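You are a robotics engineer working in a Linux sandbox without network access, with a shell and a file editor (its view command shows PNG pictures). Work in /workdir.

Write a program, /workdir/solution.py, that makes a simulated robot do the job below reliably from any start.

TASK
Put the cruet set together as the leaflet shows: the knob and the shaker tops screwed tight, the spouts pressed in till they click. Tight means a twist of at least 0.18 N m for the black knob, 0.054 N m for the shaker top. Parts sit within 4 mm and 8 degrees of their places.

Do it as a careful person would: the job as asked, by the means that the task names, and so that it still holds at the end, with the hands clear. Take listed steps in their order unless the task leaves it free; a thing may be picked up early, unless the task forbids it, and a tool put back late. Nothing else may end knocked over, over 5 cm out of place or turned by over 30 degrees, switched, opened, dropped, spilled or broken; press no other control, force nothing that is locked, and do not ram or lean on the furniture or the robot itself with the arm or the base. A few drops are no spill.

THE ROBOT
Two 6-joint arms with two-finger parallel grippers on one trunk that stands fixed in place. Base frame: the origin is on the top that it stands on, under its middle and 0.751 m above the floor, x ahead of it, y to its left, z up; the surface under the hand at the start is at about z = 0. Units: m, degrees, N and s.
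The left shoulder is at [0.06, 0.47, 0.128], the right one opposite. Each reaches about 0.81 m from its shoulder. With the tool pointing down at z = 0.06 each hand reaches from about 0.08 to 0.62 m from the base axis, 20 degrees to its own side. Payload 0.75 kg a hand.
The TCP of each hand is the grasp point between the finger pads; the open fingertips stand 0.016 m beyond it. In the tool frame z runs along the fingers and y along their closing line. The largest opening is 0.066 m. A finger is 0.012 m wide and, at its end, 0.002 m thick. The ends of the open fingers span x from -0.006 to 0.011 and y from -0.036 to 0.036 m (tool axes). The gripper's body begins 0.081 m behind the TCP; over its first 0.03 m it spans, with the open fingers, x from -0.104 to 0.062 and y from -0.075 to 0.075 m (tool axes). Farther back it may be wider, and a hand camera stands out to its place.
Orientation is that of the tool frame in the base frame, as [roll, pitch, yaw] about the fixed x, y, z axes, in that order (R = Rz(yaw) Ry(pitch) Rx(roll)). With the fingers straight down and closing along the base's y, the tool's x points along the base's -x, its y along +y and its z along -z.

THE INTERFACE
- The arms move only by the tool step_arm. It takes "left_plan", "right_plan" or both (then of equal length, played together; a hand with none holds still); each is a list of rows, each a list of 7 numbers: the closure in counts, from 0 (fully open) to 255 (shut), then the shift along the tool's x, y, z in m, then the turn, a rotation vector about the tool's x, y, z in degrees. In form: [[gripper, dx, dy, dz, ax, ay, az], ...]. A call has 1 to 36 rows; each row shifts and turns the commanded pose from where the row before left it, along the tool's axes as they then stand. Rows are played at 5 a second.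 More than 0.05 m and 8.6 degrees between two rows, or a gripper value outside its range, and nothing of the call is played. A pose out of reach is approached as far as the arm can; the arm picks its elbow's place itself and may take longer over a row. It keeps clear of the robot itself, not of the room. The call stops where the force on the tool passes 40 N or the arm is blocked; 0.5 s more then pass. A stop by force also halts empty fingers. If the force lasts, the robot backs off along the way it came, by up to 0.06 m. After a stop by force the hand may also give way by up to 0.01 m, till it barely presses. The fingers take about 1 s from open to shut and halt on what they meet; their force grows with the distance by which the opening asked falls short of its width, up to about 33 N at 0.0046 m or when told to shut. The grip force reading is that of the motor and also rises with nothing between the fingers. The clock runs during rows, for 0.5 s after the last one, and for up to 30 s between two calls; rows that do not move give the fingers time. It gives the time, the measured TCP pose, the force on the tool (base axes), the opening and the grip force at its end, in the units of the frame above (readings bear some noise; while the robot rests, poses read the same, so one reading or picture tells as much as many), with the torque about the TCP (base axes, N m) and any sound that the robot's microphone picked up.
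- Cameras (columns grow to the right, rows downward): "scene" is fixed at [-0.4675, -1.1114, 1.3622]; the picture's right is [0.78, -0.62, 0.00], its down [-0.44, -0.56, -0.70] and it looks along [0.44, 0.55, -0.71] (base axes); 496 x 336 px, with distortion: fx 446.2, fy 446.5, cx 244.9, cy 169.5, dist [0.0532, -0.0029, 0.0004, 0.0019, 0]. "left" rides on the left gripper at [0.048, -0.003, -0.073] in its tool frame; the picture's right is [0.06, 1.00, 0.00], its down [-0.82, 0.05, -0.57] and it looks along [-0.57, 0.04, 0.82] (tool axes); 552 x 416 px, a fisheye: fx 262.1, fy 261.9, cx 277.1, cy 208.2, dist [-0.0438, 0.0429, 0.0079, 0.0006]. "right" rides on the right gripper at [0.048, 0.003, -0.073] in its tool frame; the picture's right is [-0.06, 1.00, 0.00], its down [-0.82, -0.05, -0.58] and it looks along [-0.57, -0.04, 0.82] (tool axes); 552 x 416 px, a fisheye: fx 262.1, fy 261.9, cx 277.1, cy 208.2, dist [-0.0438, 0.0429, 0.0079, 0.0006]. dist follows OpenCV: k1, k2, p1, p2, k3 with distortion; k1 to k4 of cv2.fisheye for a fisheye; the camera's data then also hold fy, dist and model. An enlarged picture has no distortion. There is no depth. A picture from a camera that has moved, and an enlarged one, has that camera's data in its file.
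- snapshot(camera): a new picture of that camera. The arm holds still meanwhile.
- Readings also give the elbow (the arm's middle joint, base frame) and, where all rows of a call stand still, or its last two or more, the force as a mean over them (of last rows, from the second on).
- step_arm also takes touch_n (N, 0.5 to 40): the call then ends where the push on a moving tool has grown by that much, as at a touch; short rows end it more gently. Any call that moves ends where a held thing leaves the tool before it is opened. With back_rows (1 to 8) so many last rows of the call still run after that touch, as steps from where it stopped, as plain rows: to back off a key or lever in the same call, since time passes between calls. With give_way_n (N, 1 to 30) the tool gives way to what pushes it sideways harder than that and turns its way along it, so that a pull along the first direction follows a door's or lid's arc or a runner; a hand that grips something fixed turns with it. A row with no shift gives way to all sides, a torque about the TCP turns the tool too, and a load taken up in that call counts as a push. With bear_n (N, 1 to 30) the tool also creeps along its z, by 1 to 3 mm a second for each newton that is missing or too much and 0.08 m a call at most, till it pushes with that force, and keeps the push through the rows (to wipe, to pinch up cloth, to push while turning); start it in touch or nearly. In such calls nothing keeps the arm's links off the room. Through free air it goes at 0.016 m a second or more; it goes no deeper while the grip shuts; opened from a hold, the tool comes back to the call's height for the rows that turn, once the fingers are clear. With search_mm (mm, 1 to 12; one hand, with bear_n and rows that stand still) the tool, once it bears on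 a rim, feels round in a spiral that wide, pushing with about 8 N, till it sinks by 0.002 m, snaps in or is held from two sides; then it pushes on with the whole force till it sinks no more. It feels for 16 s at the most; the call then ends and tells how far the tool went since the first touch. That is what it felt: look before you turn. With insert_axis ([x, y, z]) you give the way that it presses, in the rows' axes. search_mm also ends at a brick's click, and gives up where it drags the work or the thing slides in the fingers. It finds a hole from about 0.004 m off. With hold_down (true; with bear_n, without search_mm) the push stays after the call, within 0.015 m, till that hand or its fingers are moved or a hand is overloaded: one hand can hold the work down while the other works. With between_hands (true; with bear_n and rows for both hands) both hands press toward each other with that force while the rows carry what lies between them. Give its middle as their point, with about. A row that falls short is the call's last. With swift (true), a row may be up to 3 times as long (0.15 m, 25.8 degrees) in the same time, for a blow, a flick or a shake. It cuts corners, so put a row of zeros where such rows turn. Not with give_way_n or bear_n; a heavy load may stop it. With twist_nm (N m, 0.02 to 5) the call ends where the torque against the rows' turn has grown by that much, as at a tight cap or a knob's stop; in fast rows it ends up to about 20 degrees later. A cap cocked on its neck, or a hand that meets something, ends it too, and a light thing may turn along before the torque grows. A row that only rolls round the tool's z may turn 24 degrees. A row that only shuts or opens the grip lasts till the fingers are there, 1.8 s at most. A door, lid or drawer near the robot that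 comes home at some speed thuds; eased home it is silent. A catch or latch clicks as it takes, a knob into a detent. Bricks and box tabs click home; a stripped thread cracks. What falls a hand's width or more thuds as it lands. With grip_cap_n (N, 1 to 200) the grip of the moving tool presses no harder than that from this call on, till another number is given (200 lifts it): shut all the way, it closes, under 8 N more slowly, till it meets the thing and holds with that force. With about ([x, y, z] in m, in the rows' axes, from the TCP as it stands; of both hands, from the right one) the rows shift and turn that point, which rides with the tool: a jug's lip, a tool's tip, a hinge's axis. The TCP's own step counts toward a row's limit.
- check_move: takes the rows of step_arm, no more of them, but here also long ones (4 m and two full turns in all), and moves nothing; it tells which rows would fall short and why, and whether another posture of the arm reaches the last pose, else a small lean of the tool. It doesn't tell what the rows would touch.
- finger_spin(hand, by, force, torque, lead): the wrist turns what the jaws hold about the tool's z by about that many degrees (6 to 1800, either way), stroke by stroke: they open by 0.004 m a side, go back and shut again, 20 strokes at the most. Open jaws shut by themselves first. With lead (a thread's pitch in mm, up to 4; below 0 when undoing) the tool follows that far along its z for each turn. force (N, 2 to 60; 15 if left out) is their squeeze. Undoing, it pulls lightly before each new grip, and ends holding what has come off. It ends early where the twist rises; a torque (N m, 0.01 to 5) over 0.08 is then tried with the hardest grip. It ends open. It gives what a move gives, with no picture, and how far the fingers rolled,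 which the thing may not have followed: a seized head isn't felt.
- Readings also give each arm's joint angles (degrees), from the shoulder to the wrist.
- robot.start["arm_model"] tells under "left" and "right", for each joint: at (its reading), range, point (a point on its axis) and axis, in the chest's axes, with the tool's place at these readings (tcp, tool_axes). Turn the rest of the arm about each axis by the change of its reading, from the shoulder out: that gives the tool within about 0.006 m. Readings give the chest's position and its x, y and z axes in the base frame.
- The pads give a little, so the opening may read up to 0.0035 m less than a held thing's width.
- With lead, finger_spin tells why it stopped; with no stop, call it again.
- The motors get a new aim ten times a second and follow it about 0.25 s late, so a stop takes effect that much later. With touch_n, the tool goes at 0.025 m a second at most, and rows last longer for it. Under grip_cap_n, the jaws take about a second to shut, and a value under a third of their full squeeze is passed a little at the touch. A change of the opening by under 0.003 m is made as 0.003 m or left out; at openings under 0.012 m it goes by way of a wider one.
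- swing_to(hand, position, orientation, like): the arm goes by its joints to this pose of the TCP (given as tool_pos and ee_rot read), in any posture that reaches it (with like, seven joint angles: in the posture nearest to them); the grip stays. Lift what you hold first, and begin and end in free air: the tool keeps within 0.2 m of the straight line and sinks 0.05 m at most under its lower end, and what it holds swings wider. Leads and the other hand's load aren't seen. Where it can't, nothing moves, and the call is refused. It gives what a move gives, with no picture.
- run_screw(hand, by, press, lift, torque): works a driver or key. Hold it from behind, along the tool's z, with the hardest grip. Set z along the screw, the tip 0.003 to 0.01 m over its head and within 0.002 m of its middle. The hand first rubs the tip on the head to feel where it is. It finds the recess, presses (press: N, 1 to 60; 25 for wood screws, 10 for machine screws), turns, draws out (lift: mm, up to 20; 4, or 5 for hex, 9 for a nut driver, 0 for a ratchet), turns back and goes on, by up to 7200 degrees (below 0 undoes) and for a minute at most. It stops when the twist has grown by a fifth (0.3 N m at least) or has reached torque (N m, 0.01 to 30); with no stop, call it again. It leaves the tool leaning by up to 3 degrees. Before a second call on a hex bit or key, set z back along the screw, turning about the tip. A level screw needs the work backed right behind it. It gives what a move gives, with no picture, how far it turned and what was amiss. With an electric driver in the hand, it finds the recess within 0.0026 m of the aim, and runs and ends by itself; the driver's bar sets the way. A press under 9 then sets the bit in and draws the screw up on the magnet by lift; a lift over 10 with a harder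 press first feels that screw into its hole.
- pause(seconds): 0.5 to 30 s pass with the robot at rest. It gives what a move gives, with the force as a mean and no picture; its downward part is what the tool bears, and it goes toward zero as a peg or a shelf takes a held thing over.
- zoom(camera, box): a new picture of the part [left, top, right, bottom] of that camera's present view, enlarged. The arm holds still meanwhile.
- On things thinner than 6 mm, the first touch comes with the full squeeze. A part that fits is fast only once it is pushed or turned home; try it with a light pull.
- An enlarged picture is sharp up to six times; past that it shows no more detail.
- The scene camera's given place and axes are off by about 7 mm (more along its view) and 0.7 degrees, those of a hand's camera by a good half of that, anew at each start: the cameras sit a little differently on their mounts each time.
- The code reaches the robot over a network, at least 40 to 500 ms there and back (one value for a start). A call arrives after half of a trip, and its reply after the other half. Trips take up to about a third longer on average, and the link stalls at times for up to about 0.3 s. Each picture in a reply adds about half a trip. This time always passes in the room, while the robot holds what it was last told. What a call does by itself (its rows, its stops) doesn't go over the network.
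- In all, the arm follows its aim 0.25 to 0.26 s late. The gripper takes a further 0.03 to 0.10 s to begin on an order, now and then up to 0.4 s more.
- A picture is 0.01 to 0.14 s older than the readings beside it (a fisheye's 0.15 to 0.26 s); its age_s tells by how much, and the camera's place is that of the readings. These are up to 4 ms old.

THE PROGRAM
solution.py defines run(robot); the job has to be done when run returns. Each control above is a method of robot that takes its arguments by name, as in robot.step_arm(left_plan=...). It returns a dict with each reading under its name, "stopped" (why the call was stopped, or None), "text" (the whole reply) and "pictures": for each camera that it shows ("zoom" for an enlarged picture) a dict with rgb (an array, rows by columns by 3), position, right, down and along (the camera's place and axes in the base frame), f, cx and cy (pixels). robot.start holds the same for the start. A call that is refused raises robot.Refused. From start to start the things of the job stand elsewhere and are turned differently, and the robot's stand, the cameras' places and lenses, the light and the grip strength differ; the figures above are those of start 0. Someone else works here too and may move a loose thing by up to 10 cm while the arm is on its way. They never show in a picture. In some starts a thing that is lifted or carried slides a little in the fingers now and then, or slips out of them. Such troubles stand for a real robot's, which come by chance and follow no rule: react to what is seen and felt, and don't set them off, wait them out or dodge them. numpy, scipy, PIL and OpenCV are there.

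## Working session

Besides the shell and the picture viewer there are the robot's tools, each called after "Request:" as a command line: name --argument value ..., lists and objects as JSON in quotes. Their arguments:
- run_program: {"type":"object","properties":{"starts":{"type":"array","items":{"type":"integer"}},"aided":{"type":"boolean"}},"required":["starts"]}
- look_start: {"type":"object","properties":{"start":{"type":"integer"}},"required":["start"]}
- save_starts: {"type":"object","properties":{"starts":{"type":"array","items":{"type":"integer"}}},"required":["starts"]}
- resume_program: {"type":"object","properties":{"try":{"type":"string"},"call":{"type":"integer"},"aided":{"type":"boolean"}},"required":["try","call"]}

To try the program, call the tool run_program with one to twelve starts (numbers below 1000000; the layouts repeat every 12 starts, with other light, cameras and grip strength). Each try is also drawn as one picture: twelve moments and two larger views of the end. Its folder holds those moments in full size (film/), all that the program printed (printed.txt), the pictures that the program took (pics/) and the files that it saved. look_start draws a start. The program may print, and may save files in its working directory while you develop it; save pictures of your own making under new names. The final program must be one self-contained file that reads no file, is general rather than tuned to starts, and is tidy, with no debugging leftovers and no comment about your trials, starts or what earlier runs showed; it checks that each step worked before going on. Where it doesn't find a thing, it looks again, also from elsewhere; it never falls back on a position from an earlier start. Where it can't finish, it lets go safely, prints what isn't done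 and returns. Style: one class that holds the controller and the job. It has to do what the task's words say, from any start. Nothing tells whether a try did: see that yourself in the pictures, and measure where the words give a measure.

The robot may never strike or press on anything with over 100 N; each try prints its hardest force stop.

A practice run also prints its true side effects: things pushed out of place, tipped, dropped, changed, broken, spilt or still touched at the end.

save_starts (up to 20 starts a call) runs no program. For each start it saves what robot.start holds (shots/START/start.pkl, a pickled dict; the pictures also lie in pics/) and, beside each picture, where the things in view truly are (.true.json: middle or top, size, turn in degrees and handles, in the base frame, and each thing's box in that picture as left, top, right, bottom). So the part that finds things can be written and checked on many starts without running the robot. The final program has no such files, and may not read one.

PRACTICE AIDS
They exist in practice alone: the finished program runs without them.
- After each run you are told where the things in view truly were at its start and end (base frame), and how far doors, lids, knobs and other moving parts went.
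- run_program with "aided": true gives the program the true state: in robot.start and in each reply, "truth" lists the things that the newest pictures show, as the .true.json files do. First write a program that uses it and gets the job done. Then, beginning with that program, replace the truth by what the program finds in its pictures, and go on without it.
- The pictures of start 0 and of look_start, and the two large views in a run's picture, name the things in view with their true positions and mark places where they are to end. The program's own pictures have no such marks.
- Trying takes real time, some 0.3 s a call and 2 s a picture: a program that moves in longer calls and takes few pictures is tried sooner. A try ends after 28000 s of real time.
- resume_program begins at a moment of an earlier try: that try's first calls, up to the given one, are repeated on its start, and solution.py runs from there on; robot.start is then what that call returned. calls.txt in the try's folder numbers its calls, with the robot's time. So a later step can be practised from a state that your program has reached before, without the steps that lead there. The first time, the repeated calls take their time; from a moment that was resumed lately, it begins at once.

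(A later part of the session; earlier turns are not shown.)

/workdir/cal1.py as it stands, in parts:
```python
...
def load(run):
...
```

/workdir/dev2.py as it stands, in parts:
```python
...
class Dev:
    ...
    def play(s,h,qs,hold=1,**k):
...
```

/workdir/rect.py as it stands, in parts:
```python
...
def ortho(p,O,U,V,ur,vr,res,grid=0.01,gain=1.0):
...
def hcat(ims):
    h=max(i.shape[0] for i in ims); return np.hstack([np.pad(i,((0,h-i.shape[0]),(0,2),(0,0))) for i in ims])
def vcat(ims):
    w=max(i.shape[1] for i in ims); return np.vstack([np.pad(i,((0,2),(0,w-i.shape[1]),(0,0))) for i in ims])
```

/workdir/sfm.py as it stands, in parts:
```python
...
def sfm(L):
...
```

View /workdir/v/m.png

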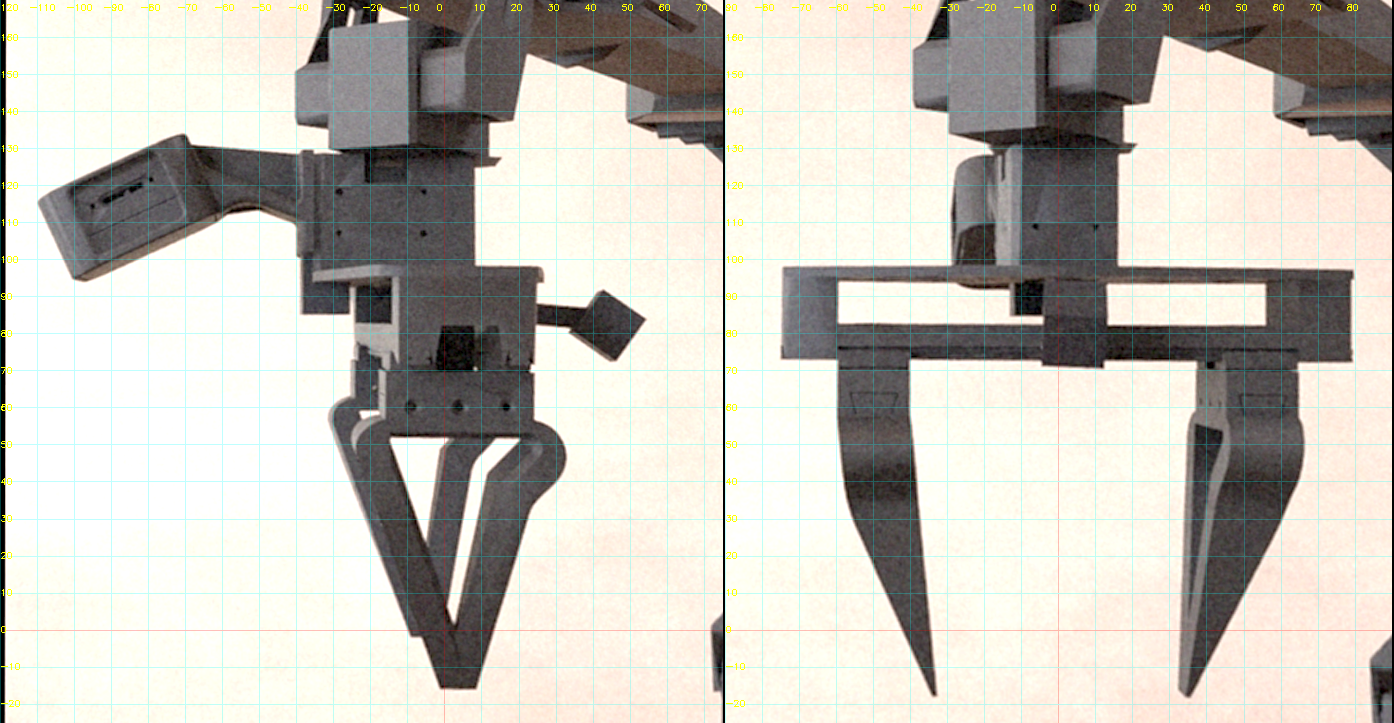

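View /workdir/v/m2.png

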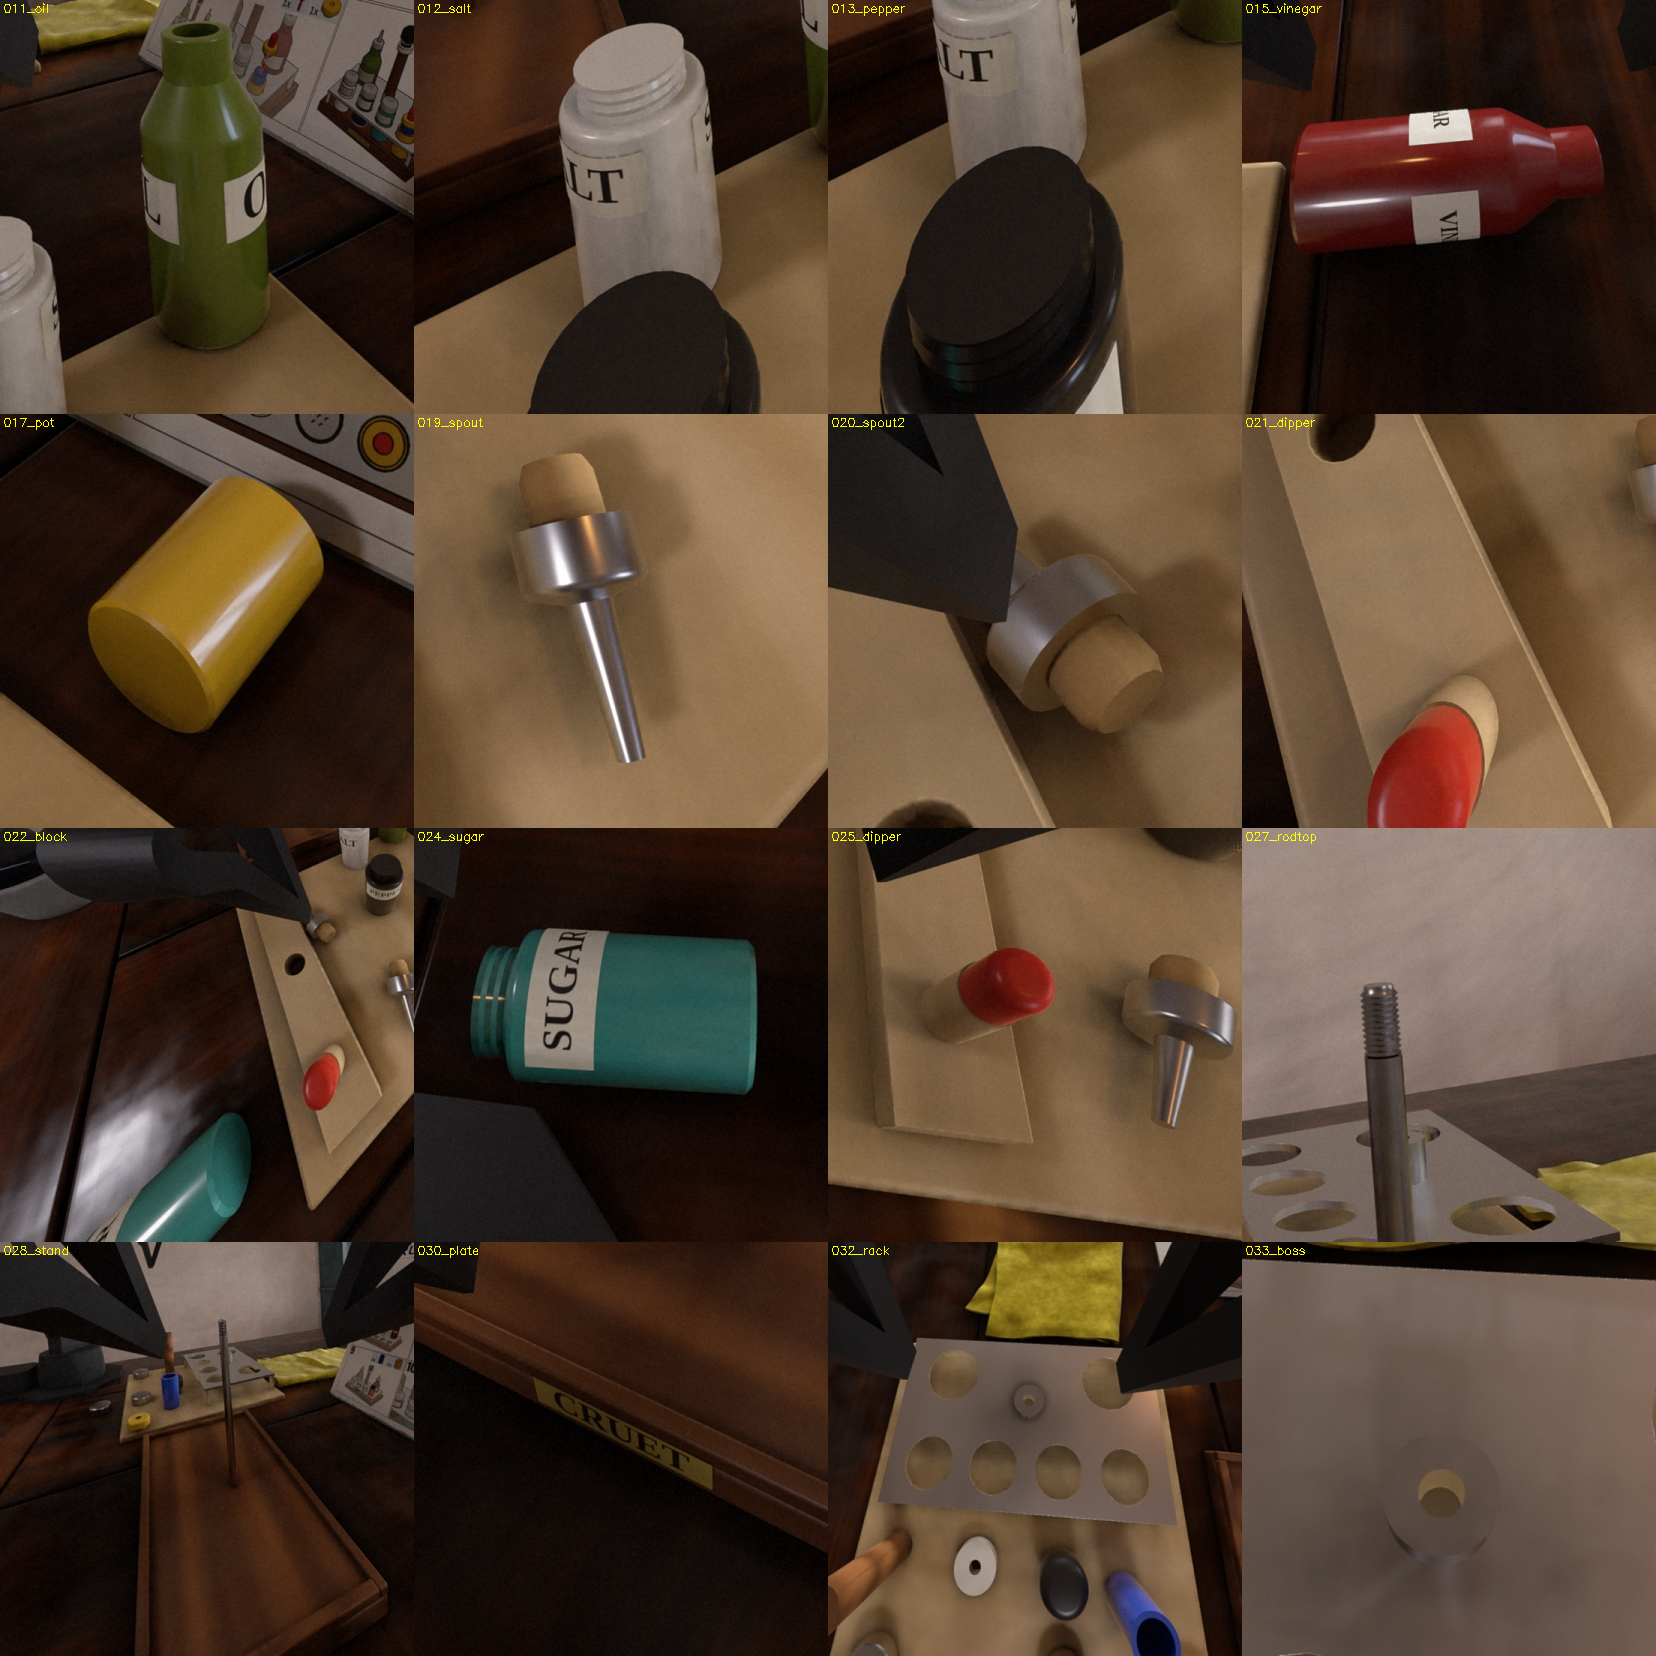

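View /workdir/v/m3.png

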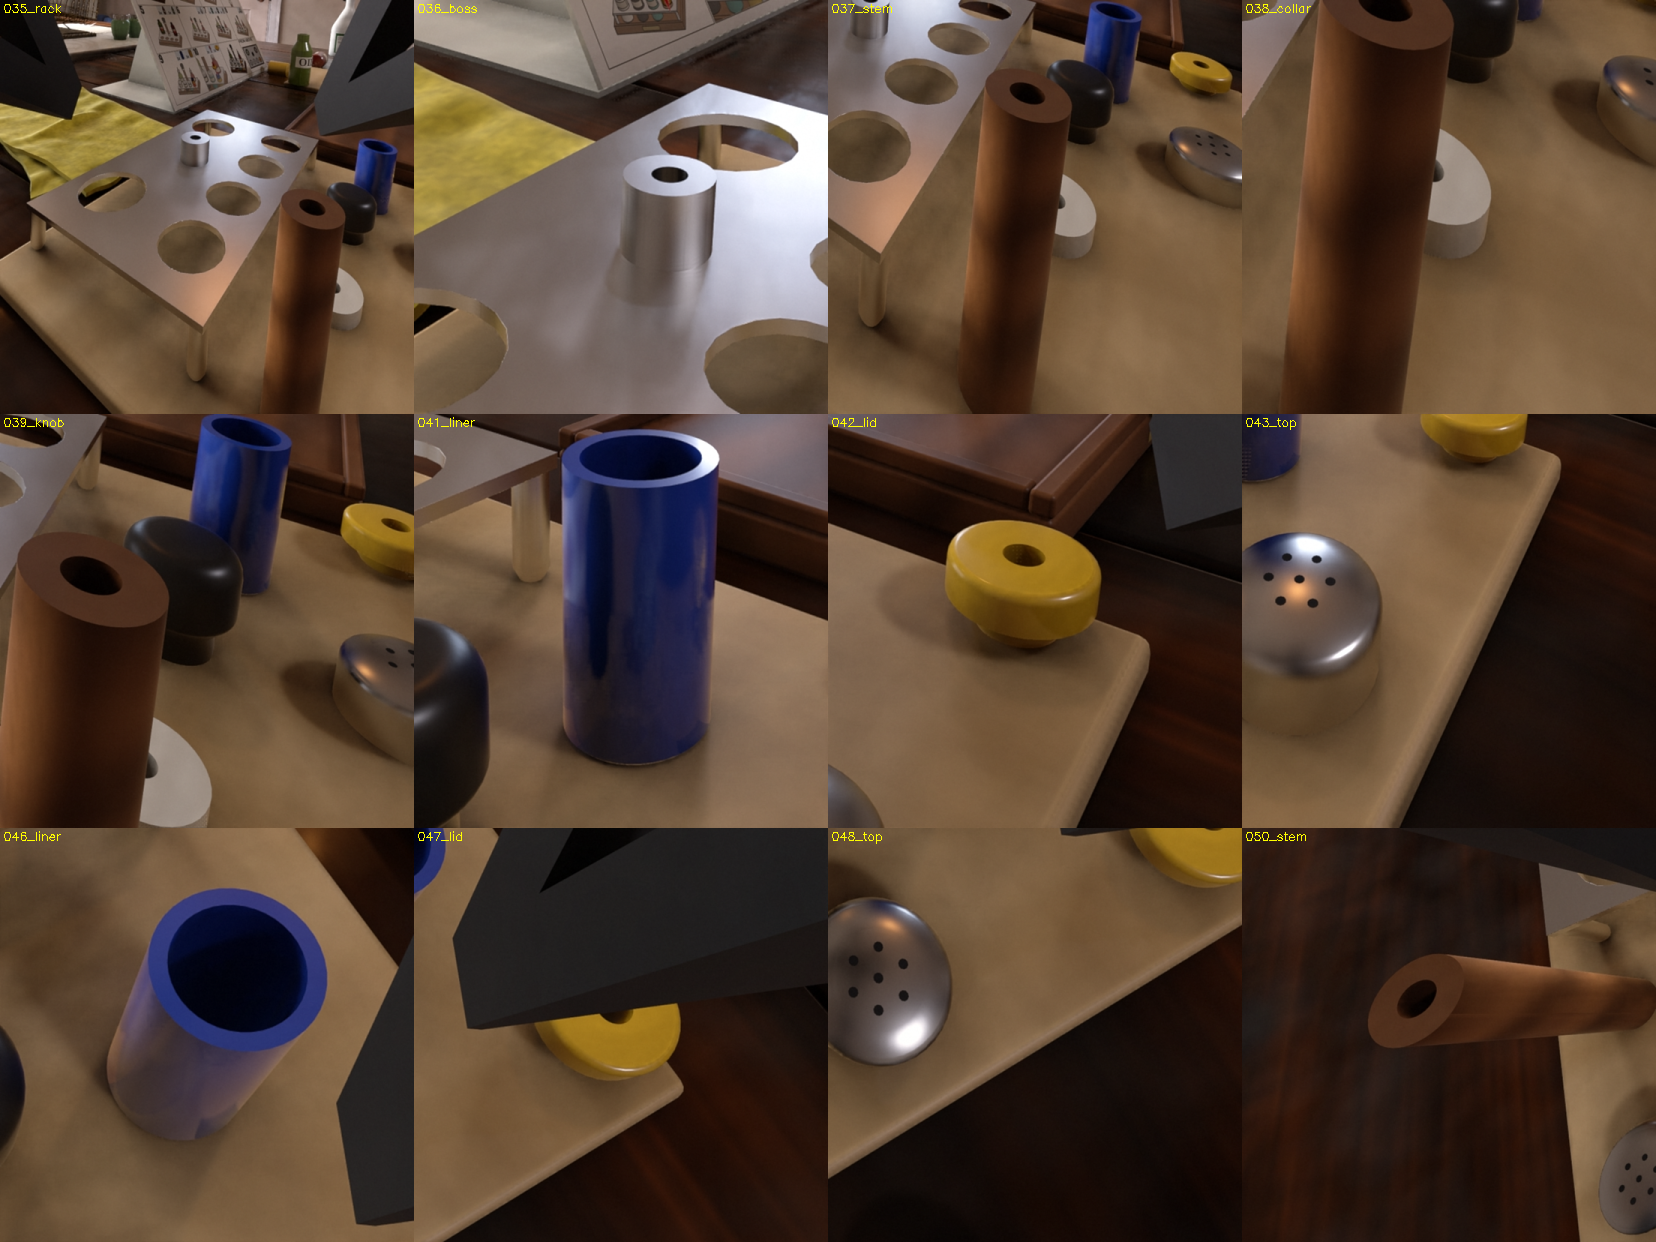

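```bash
cd /workdir; python3 - <<'E'
from rect import *
L=pickle.load(open('runs/009_start0/log.pkl','rb'))
def side(i,O,ax,r,h0,h1,res,grid=.005):
    p=L[i][2]; ax=np.array(ax,float); ax/=np.linalg.norm(ax); U=np.cross(np.array(O)-p['C'],ax); U/=np.linalg.norm(U)
    return ortho(p,O,U,ax,(-r,r),(h0,h1),res,grid,1.6)
def lying(i,c,yaw,H,r,res,sg=1):
    a=np.radians(yaw); ax=np.array([np.cos(a),np.sin(a),0])*sg
    return side(i,np.array(c)-ax*H/2,ax,r,-.006,H+.008,res)
a=[side(11,[.419,-.165,.01],[0,0,1],.028,-.015,.118,.00019),lying(15,[.437,-.453,.022],-177+90,.108,.03,.00019),lying(24,[.12,-.344,.018],-87-90,.067,.025,.00012),side(12,[.339,-.18,.01],[0,0,1],.024,0,.08,.00012)]
b=[lying(19,[.285,-.339,.022],-114-90,.048,.018,.0001),side(27,[.302,.006,0],[0,0,1],.012,.14,.19,.0001),side(39,[.269,.26,.01],[0,0,1],.022,-.01,.045,.0001),side(42,[.205,.168,.01],[0,0,1],.02,-.012,.03,.0001)]
cv2.imwrite('v/m.png',vcat([hcat(a),hcat(b)]))
a=[ortho(L[32][2],[.376,.29,.044],[0,-1,0],[1,0,0],(-.125,.125),(-.075,.075),.00025,.01,1.3),side(36,[.396,.29,.01],[0,0,1],.016,.025,.062,.00008)]
b=[side(41,[.257,.211,.01],[0,0,1],.018,-.008,.064,.00013),ortho(L[46][2],[.257,.211,.064],[0,-1,0],[1,0,0],(-.018,.018),(-.018,.018),.0001,.005,1.6),ortho(L[50][2],[.274,.39,.105],[0,-1,0],[1,0,0],(-.015,.015),(-.015,.015),.0001,.005,1.6),ortho(L[33][2],[.396,.29,.062],[0,-1,0],[1,0,0],(-.015,.015),(-.015,.015),.0001,.005,1.6),ortho(L[11][2],[.419,-.165,.118],[0,-1,0],[1,0,0],(-.015,.015),(-.015,.015),.0001,.005,1.6)]
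cv2.imwrite('v/m2.png',vcat([hcat(a),hcat(b)]))
E
```

```text
(no output)
```

View /workdir/v/m.png

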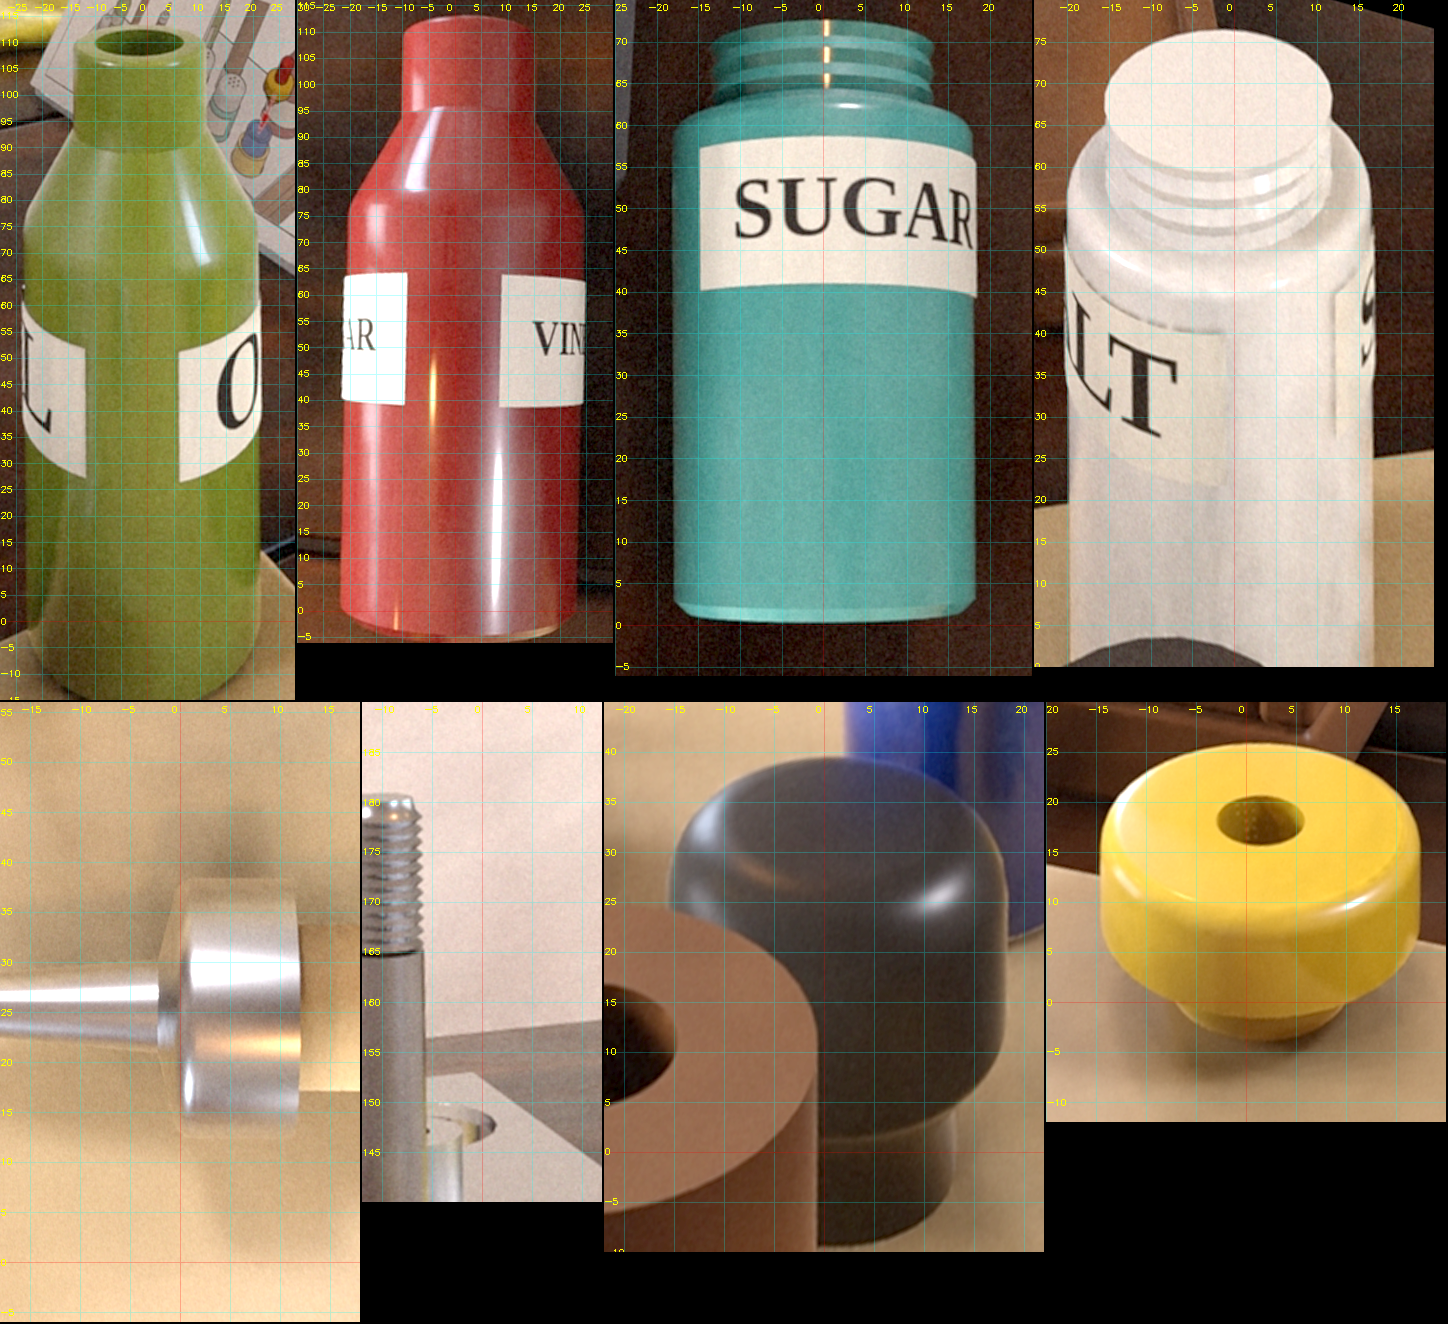

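View /workdir/v/m2.png

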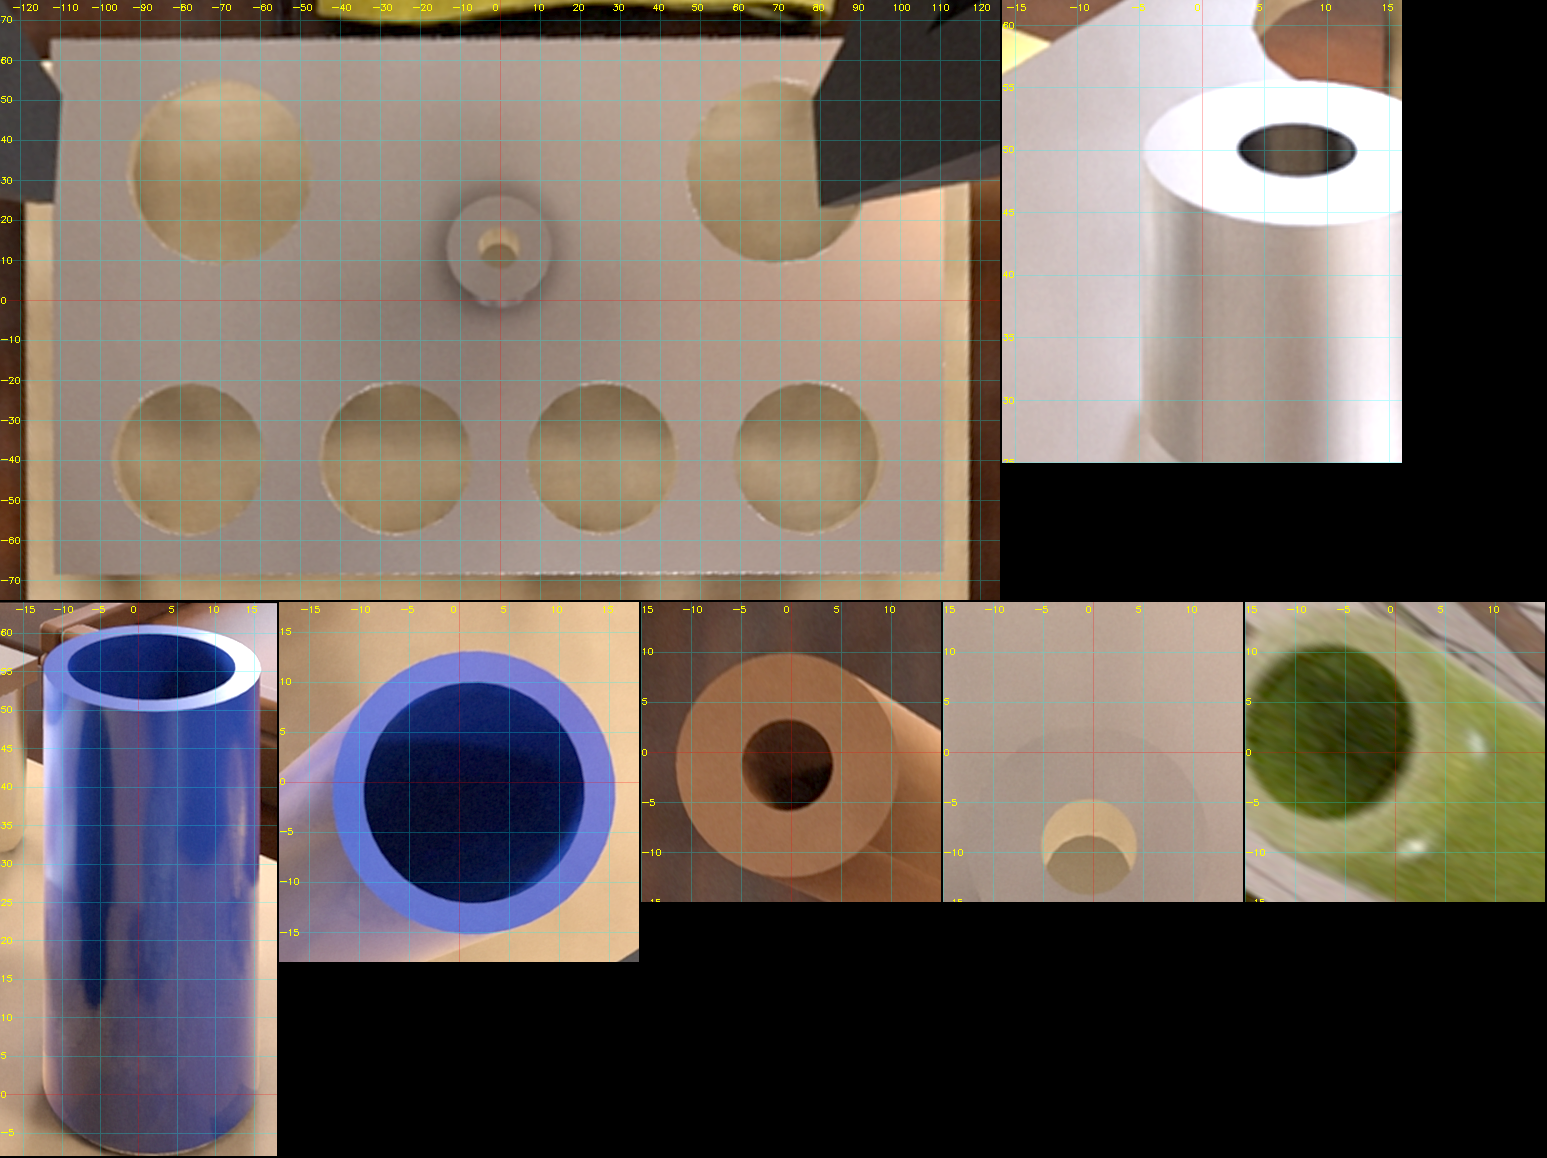

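```bash
cd /workdir
python3 - <<'E'
import pickle,numpy as np
from kin import *
np.set_printoptions(precision=2,suppress=True,linewidth=170)
M=pickle.load(open('runs/009_start0/moves.pkl','rb'))
for h,q0,qs,qm,F in M:
    prev=qs[-2] if len(qs)>1 else q0
    print(h[0],np.degrees(qs[-1]-prev).round(1),np.degrees(qm-qs[-1]),np.degrees(qs[-1]).round()[1:5])
E
```

```text
l [ 2.5 -4.2  5.   0.1 -0.8  2.6] [ 0.09  1.09  0.56 -0.22 -0.15  0.09] [-0. 83.  0. 99.]
r [-1.   0.1  1.3  2.7 -2.5 -7.9] [ 0.15  0.09  0.25 -0.43  0.06  0.22] [-6. 99. 38. 73.]
l [-1.9  5.  -2.5  0.6 -3.4 -1. ] [ 0.2  -0.37  2.15 -0.14 -0.44  0.17] [10. 77.  2. 92.]
l [0.  0.  0.  0.  0.  8.2] [ 0.08  0.25  0.95  0.06 -0.1   0.03] [10. 77.  2. 92.]
l [ 0.   0.   0.   0.   0.  -8.2] [ 0.1   0.38  0.62 -0.06  0.02  0.34] [10. 77.  2. 92.]
l [ 2.2 -3.2  2.5  0.   0.7 10.4] [-0.63  0.61  0.04  0.19 -0.16 -0.56] [-25. 105.   2. 100.]
r [-1.2 -3.1  7.2  2.  -7.8  1.2] [ 0.24  0.79  0.08 -0.91  0.17  0.63] [-19. 127.  46.  42.]
r [ 0.   1.5  2.3  3.5 -2.4 -4.6] [ 0.25 -0.15  0.32 -0.64 -0.19  0.71] [-16. 132.  52.  37.]
r [ 0.  -1.3 -2.4 -3.   2.5  4.1] [ 0.19  0.73  1.08 -0.22 -0.25  0.12] [-19. 127.  46.  42.]
r [-1.3  1.7 -2.9 -3.8  3.3  5.9] [ 0.04  0.11  1.24  0.09 -0.83 -0.03] [ 2. 93. -1. 82.]
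r [ 0.   1.   2.8 -0.  -3.8  0. ] [ 0.07  0.34 -0.14  0.09  0.12 -0.04] [  4. 102.  -1.  71.]
r [ 0.  -0.5 -3.4  0.   3.8 -0. ] [ 0.04  1.19  1.27  0.1  -0.52 -0.04] [ 2. 93. -1. 82.]
r [ 3.  -1.4  2.3  1.9 -4.8 -4.4] [-0.26  1.44 -0.04 -0.23  0.41  0.07] [ -6. 107.  11.  53.]
r [-0.   1.   2.7  0.7 -3.6 -1. ] [-0.27  0.24  0.02 -0.32  0.4   0.22] [ -4. 113.  12.  46.]
r [ 0.  -0.8 -2.9 -0.6  3.6  0.9] [-0.17  1.35  0.62 -0.06  0.23  0.06] [ -6. 107.  11.  53.]
r [ 3.9 -1.7  0.9 -2.1  5.5  0.8] [-0.18  1.08  0.06  0.   -0.52 -0.21] [-15. 111.   0.  81.]
r [ 0.   1.7  2.9  0.  -4.6 -0.1] [ 0.25 -0.04  0.06 -0.14  0.15  0.64] [-10. 125.   0.  63.]
r [ 0.  -0.6 -3.7 -0.   4.4  0.1] [ 0.27  0.97  0.75 -0.04 -0.26  0.31] [-15. 111.   0.  81.]
r [ 4.8 -4.6  3.4 -0.5  2.1 -3.2] [-0.76  0.26  0.12  0.25 -0.26 -0.39] [-38. 128.  -2.  91.]
r [ 0.   1.   3.7 -0.  -4.7  0.2] [-0.75 -0.32  0.07  0.25  0.39 -0.63] [-36. 140.  -2.  78.]
r [ 0.  -0.2 -4.1  0.   4.3 -0.1] [-0.29  0.44  0.69  0.19 -0.17 -0.05] [-38. 128.  -2.  91.]
r [-1.2  2.  -0.1  3.9 -7.5 -0.6] [-0.22  0.08  1.17  0.02  0.4  -0.35] [-19. 128.  33.  24.]
r [ 3.3  3.2 -4.5 -5.7  5.2 10.9] [-0.1   0.43  0.76  0.42 -0.11 -0.19] [  9.  87. -19.  70.]
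r [ 0.   1.   2.7 -0.7 -3.5  1.4] [-0.08  0.53 -0.42  0.38  0.55 -0.11] [ 12.  96. -20.  60.]
r [-5.6 -0.8 -1.8  1.   4.4 -2.8] [ 0.26  0.59  1.58  0.02 -0.97  0.22] [-19. 100.  -1.  98.]
l [ 0.7  6.4 -4.2 -0.7 -0.7  0.6] [-0.04  0.21  0.61  0.12  0.37 -0.14] [ 7. 84. -2. 96.]
l [ 4.8 -3.1  4.4 -3.7 -1.4 10.7] [-0.57  0.45  0.17  0.55 -0.18 -0.25] [-31. 136. -46.  79.]
l [-0.   1.6  2.6 -0.8 -2.8  3.3] [-0.15  0.16  0.23  0.27 -0.23  0.21] [-28. 142. -48.  74.]
l [ 0.  -1.2 -2.8  0.6  2.7 -3.1] [-0.13  0.59  0.94  0.07 -0.04  0.24] [-31. 136. -46.  79.]
l [-13.5  -3.8   1.4   6.6  -5.4 -14.8] [ 0.74  0.21  0.22 -0.55  0.34  0.9 ] [-54. 145.  -7.  47.]
l [ 0.   3.   4.9 -2.8 -7.6  3.2] [-0.07 -0.14  0.29  1.06 -0.   -1.07] [-49. 160. -12.  27.]
l [ 0.  -0.5 -5.4  0.9  5.9 -1.3] [ 0.61  0.42  1.18 -0.79 -0.31  1.19] [-54. 145.  -7.  47.]
l [ 0.5  5.3 -4.6  0.8  5.4 -3.7] [-0.04 -0.06  1.35 -0.15 -0.77  0.17] [-11. 108.  -1.  90.]
l [ 0.   1.1  3.6 -0.  -4.8  0.2] [-0.   -0.02  0.14 -0.18  0.17 -0.08] [ -9. 116.  -1.  80.]
```

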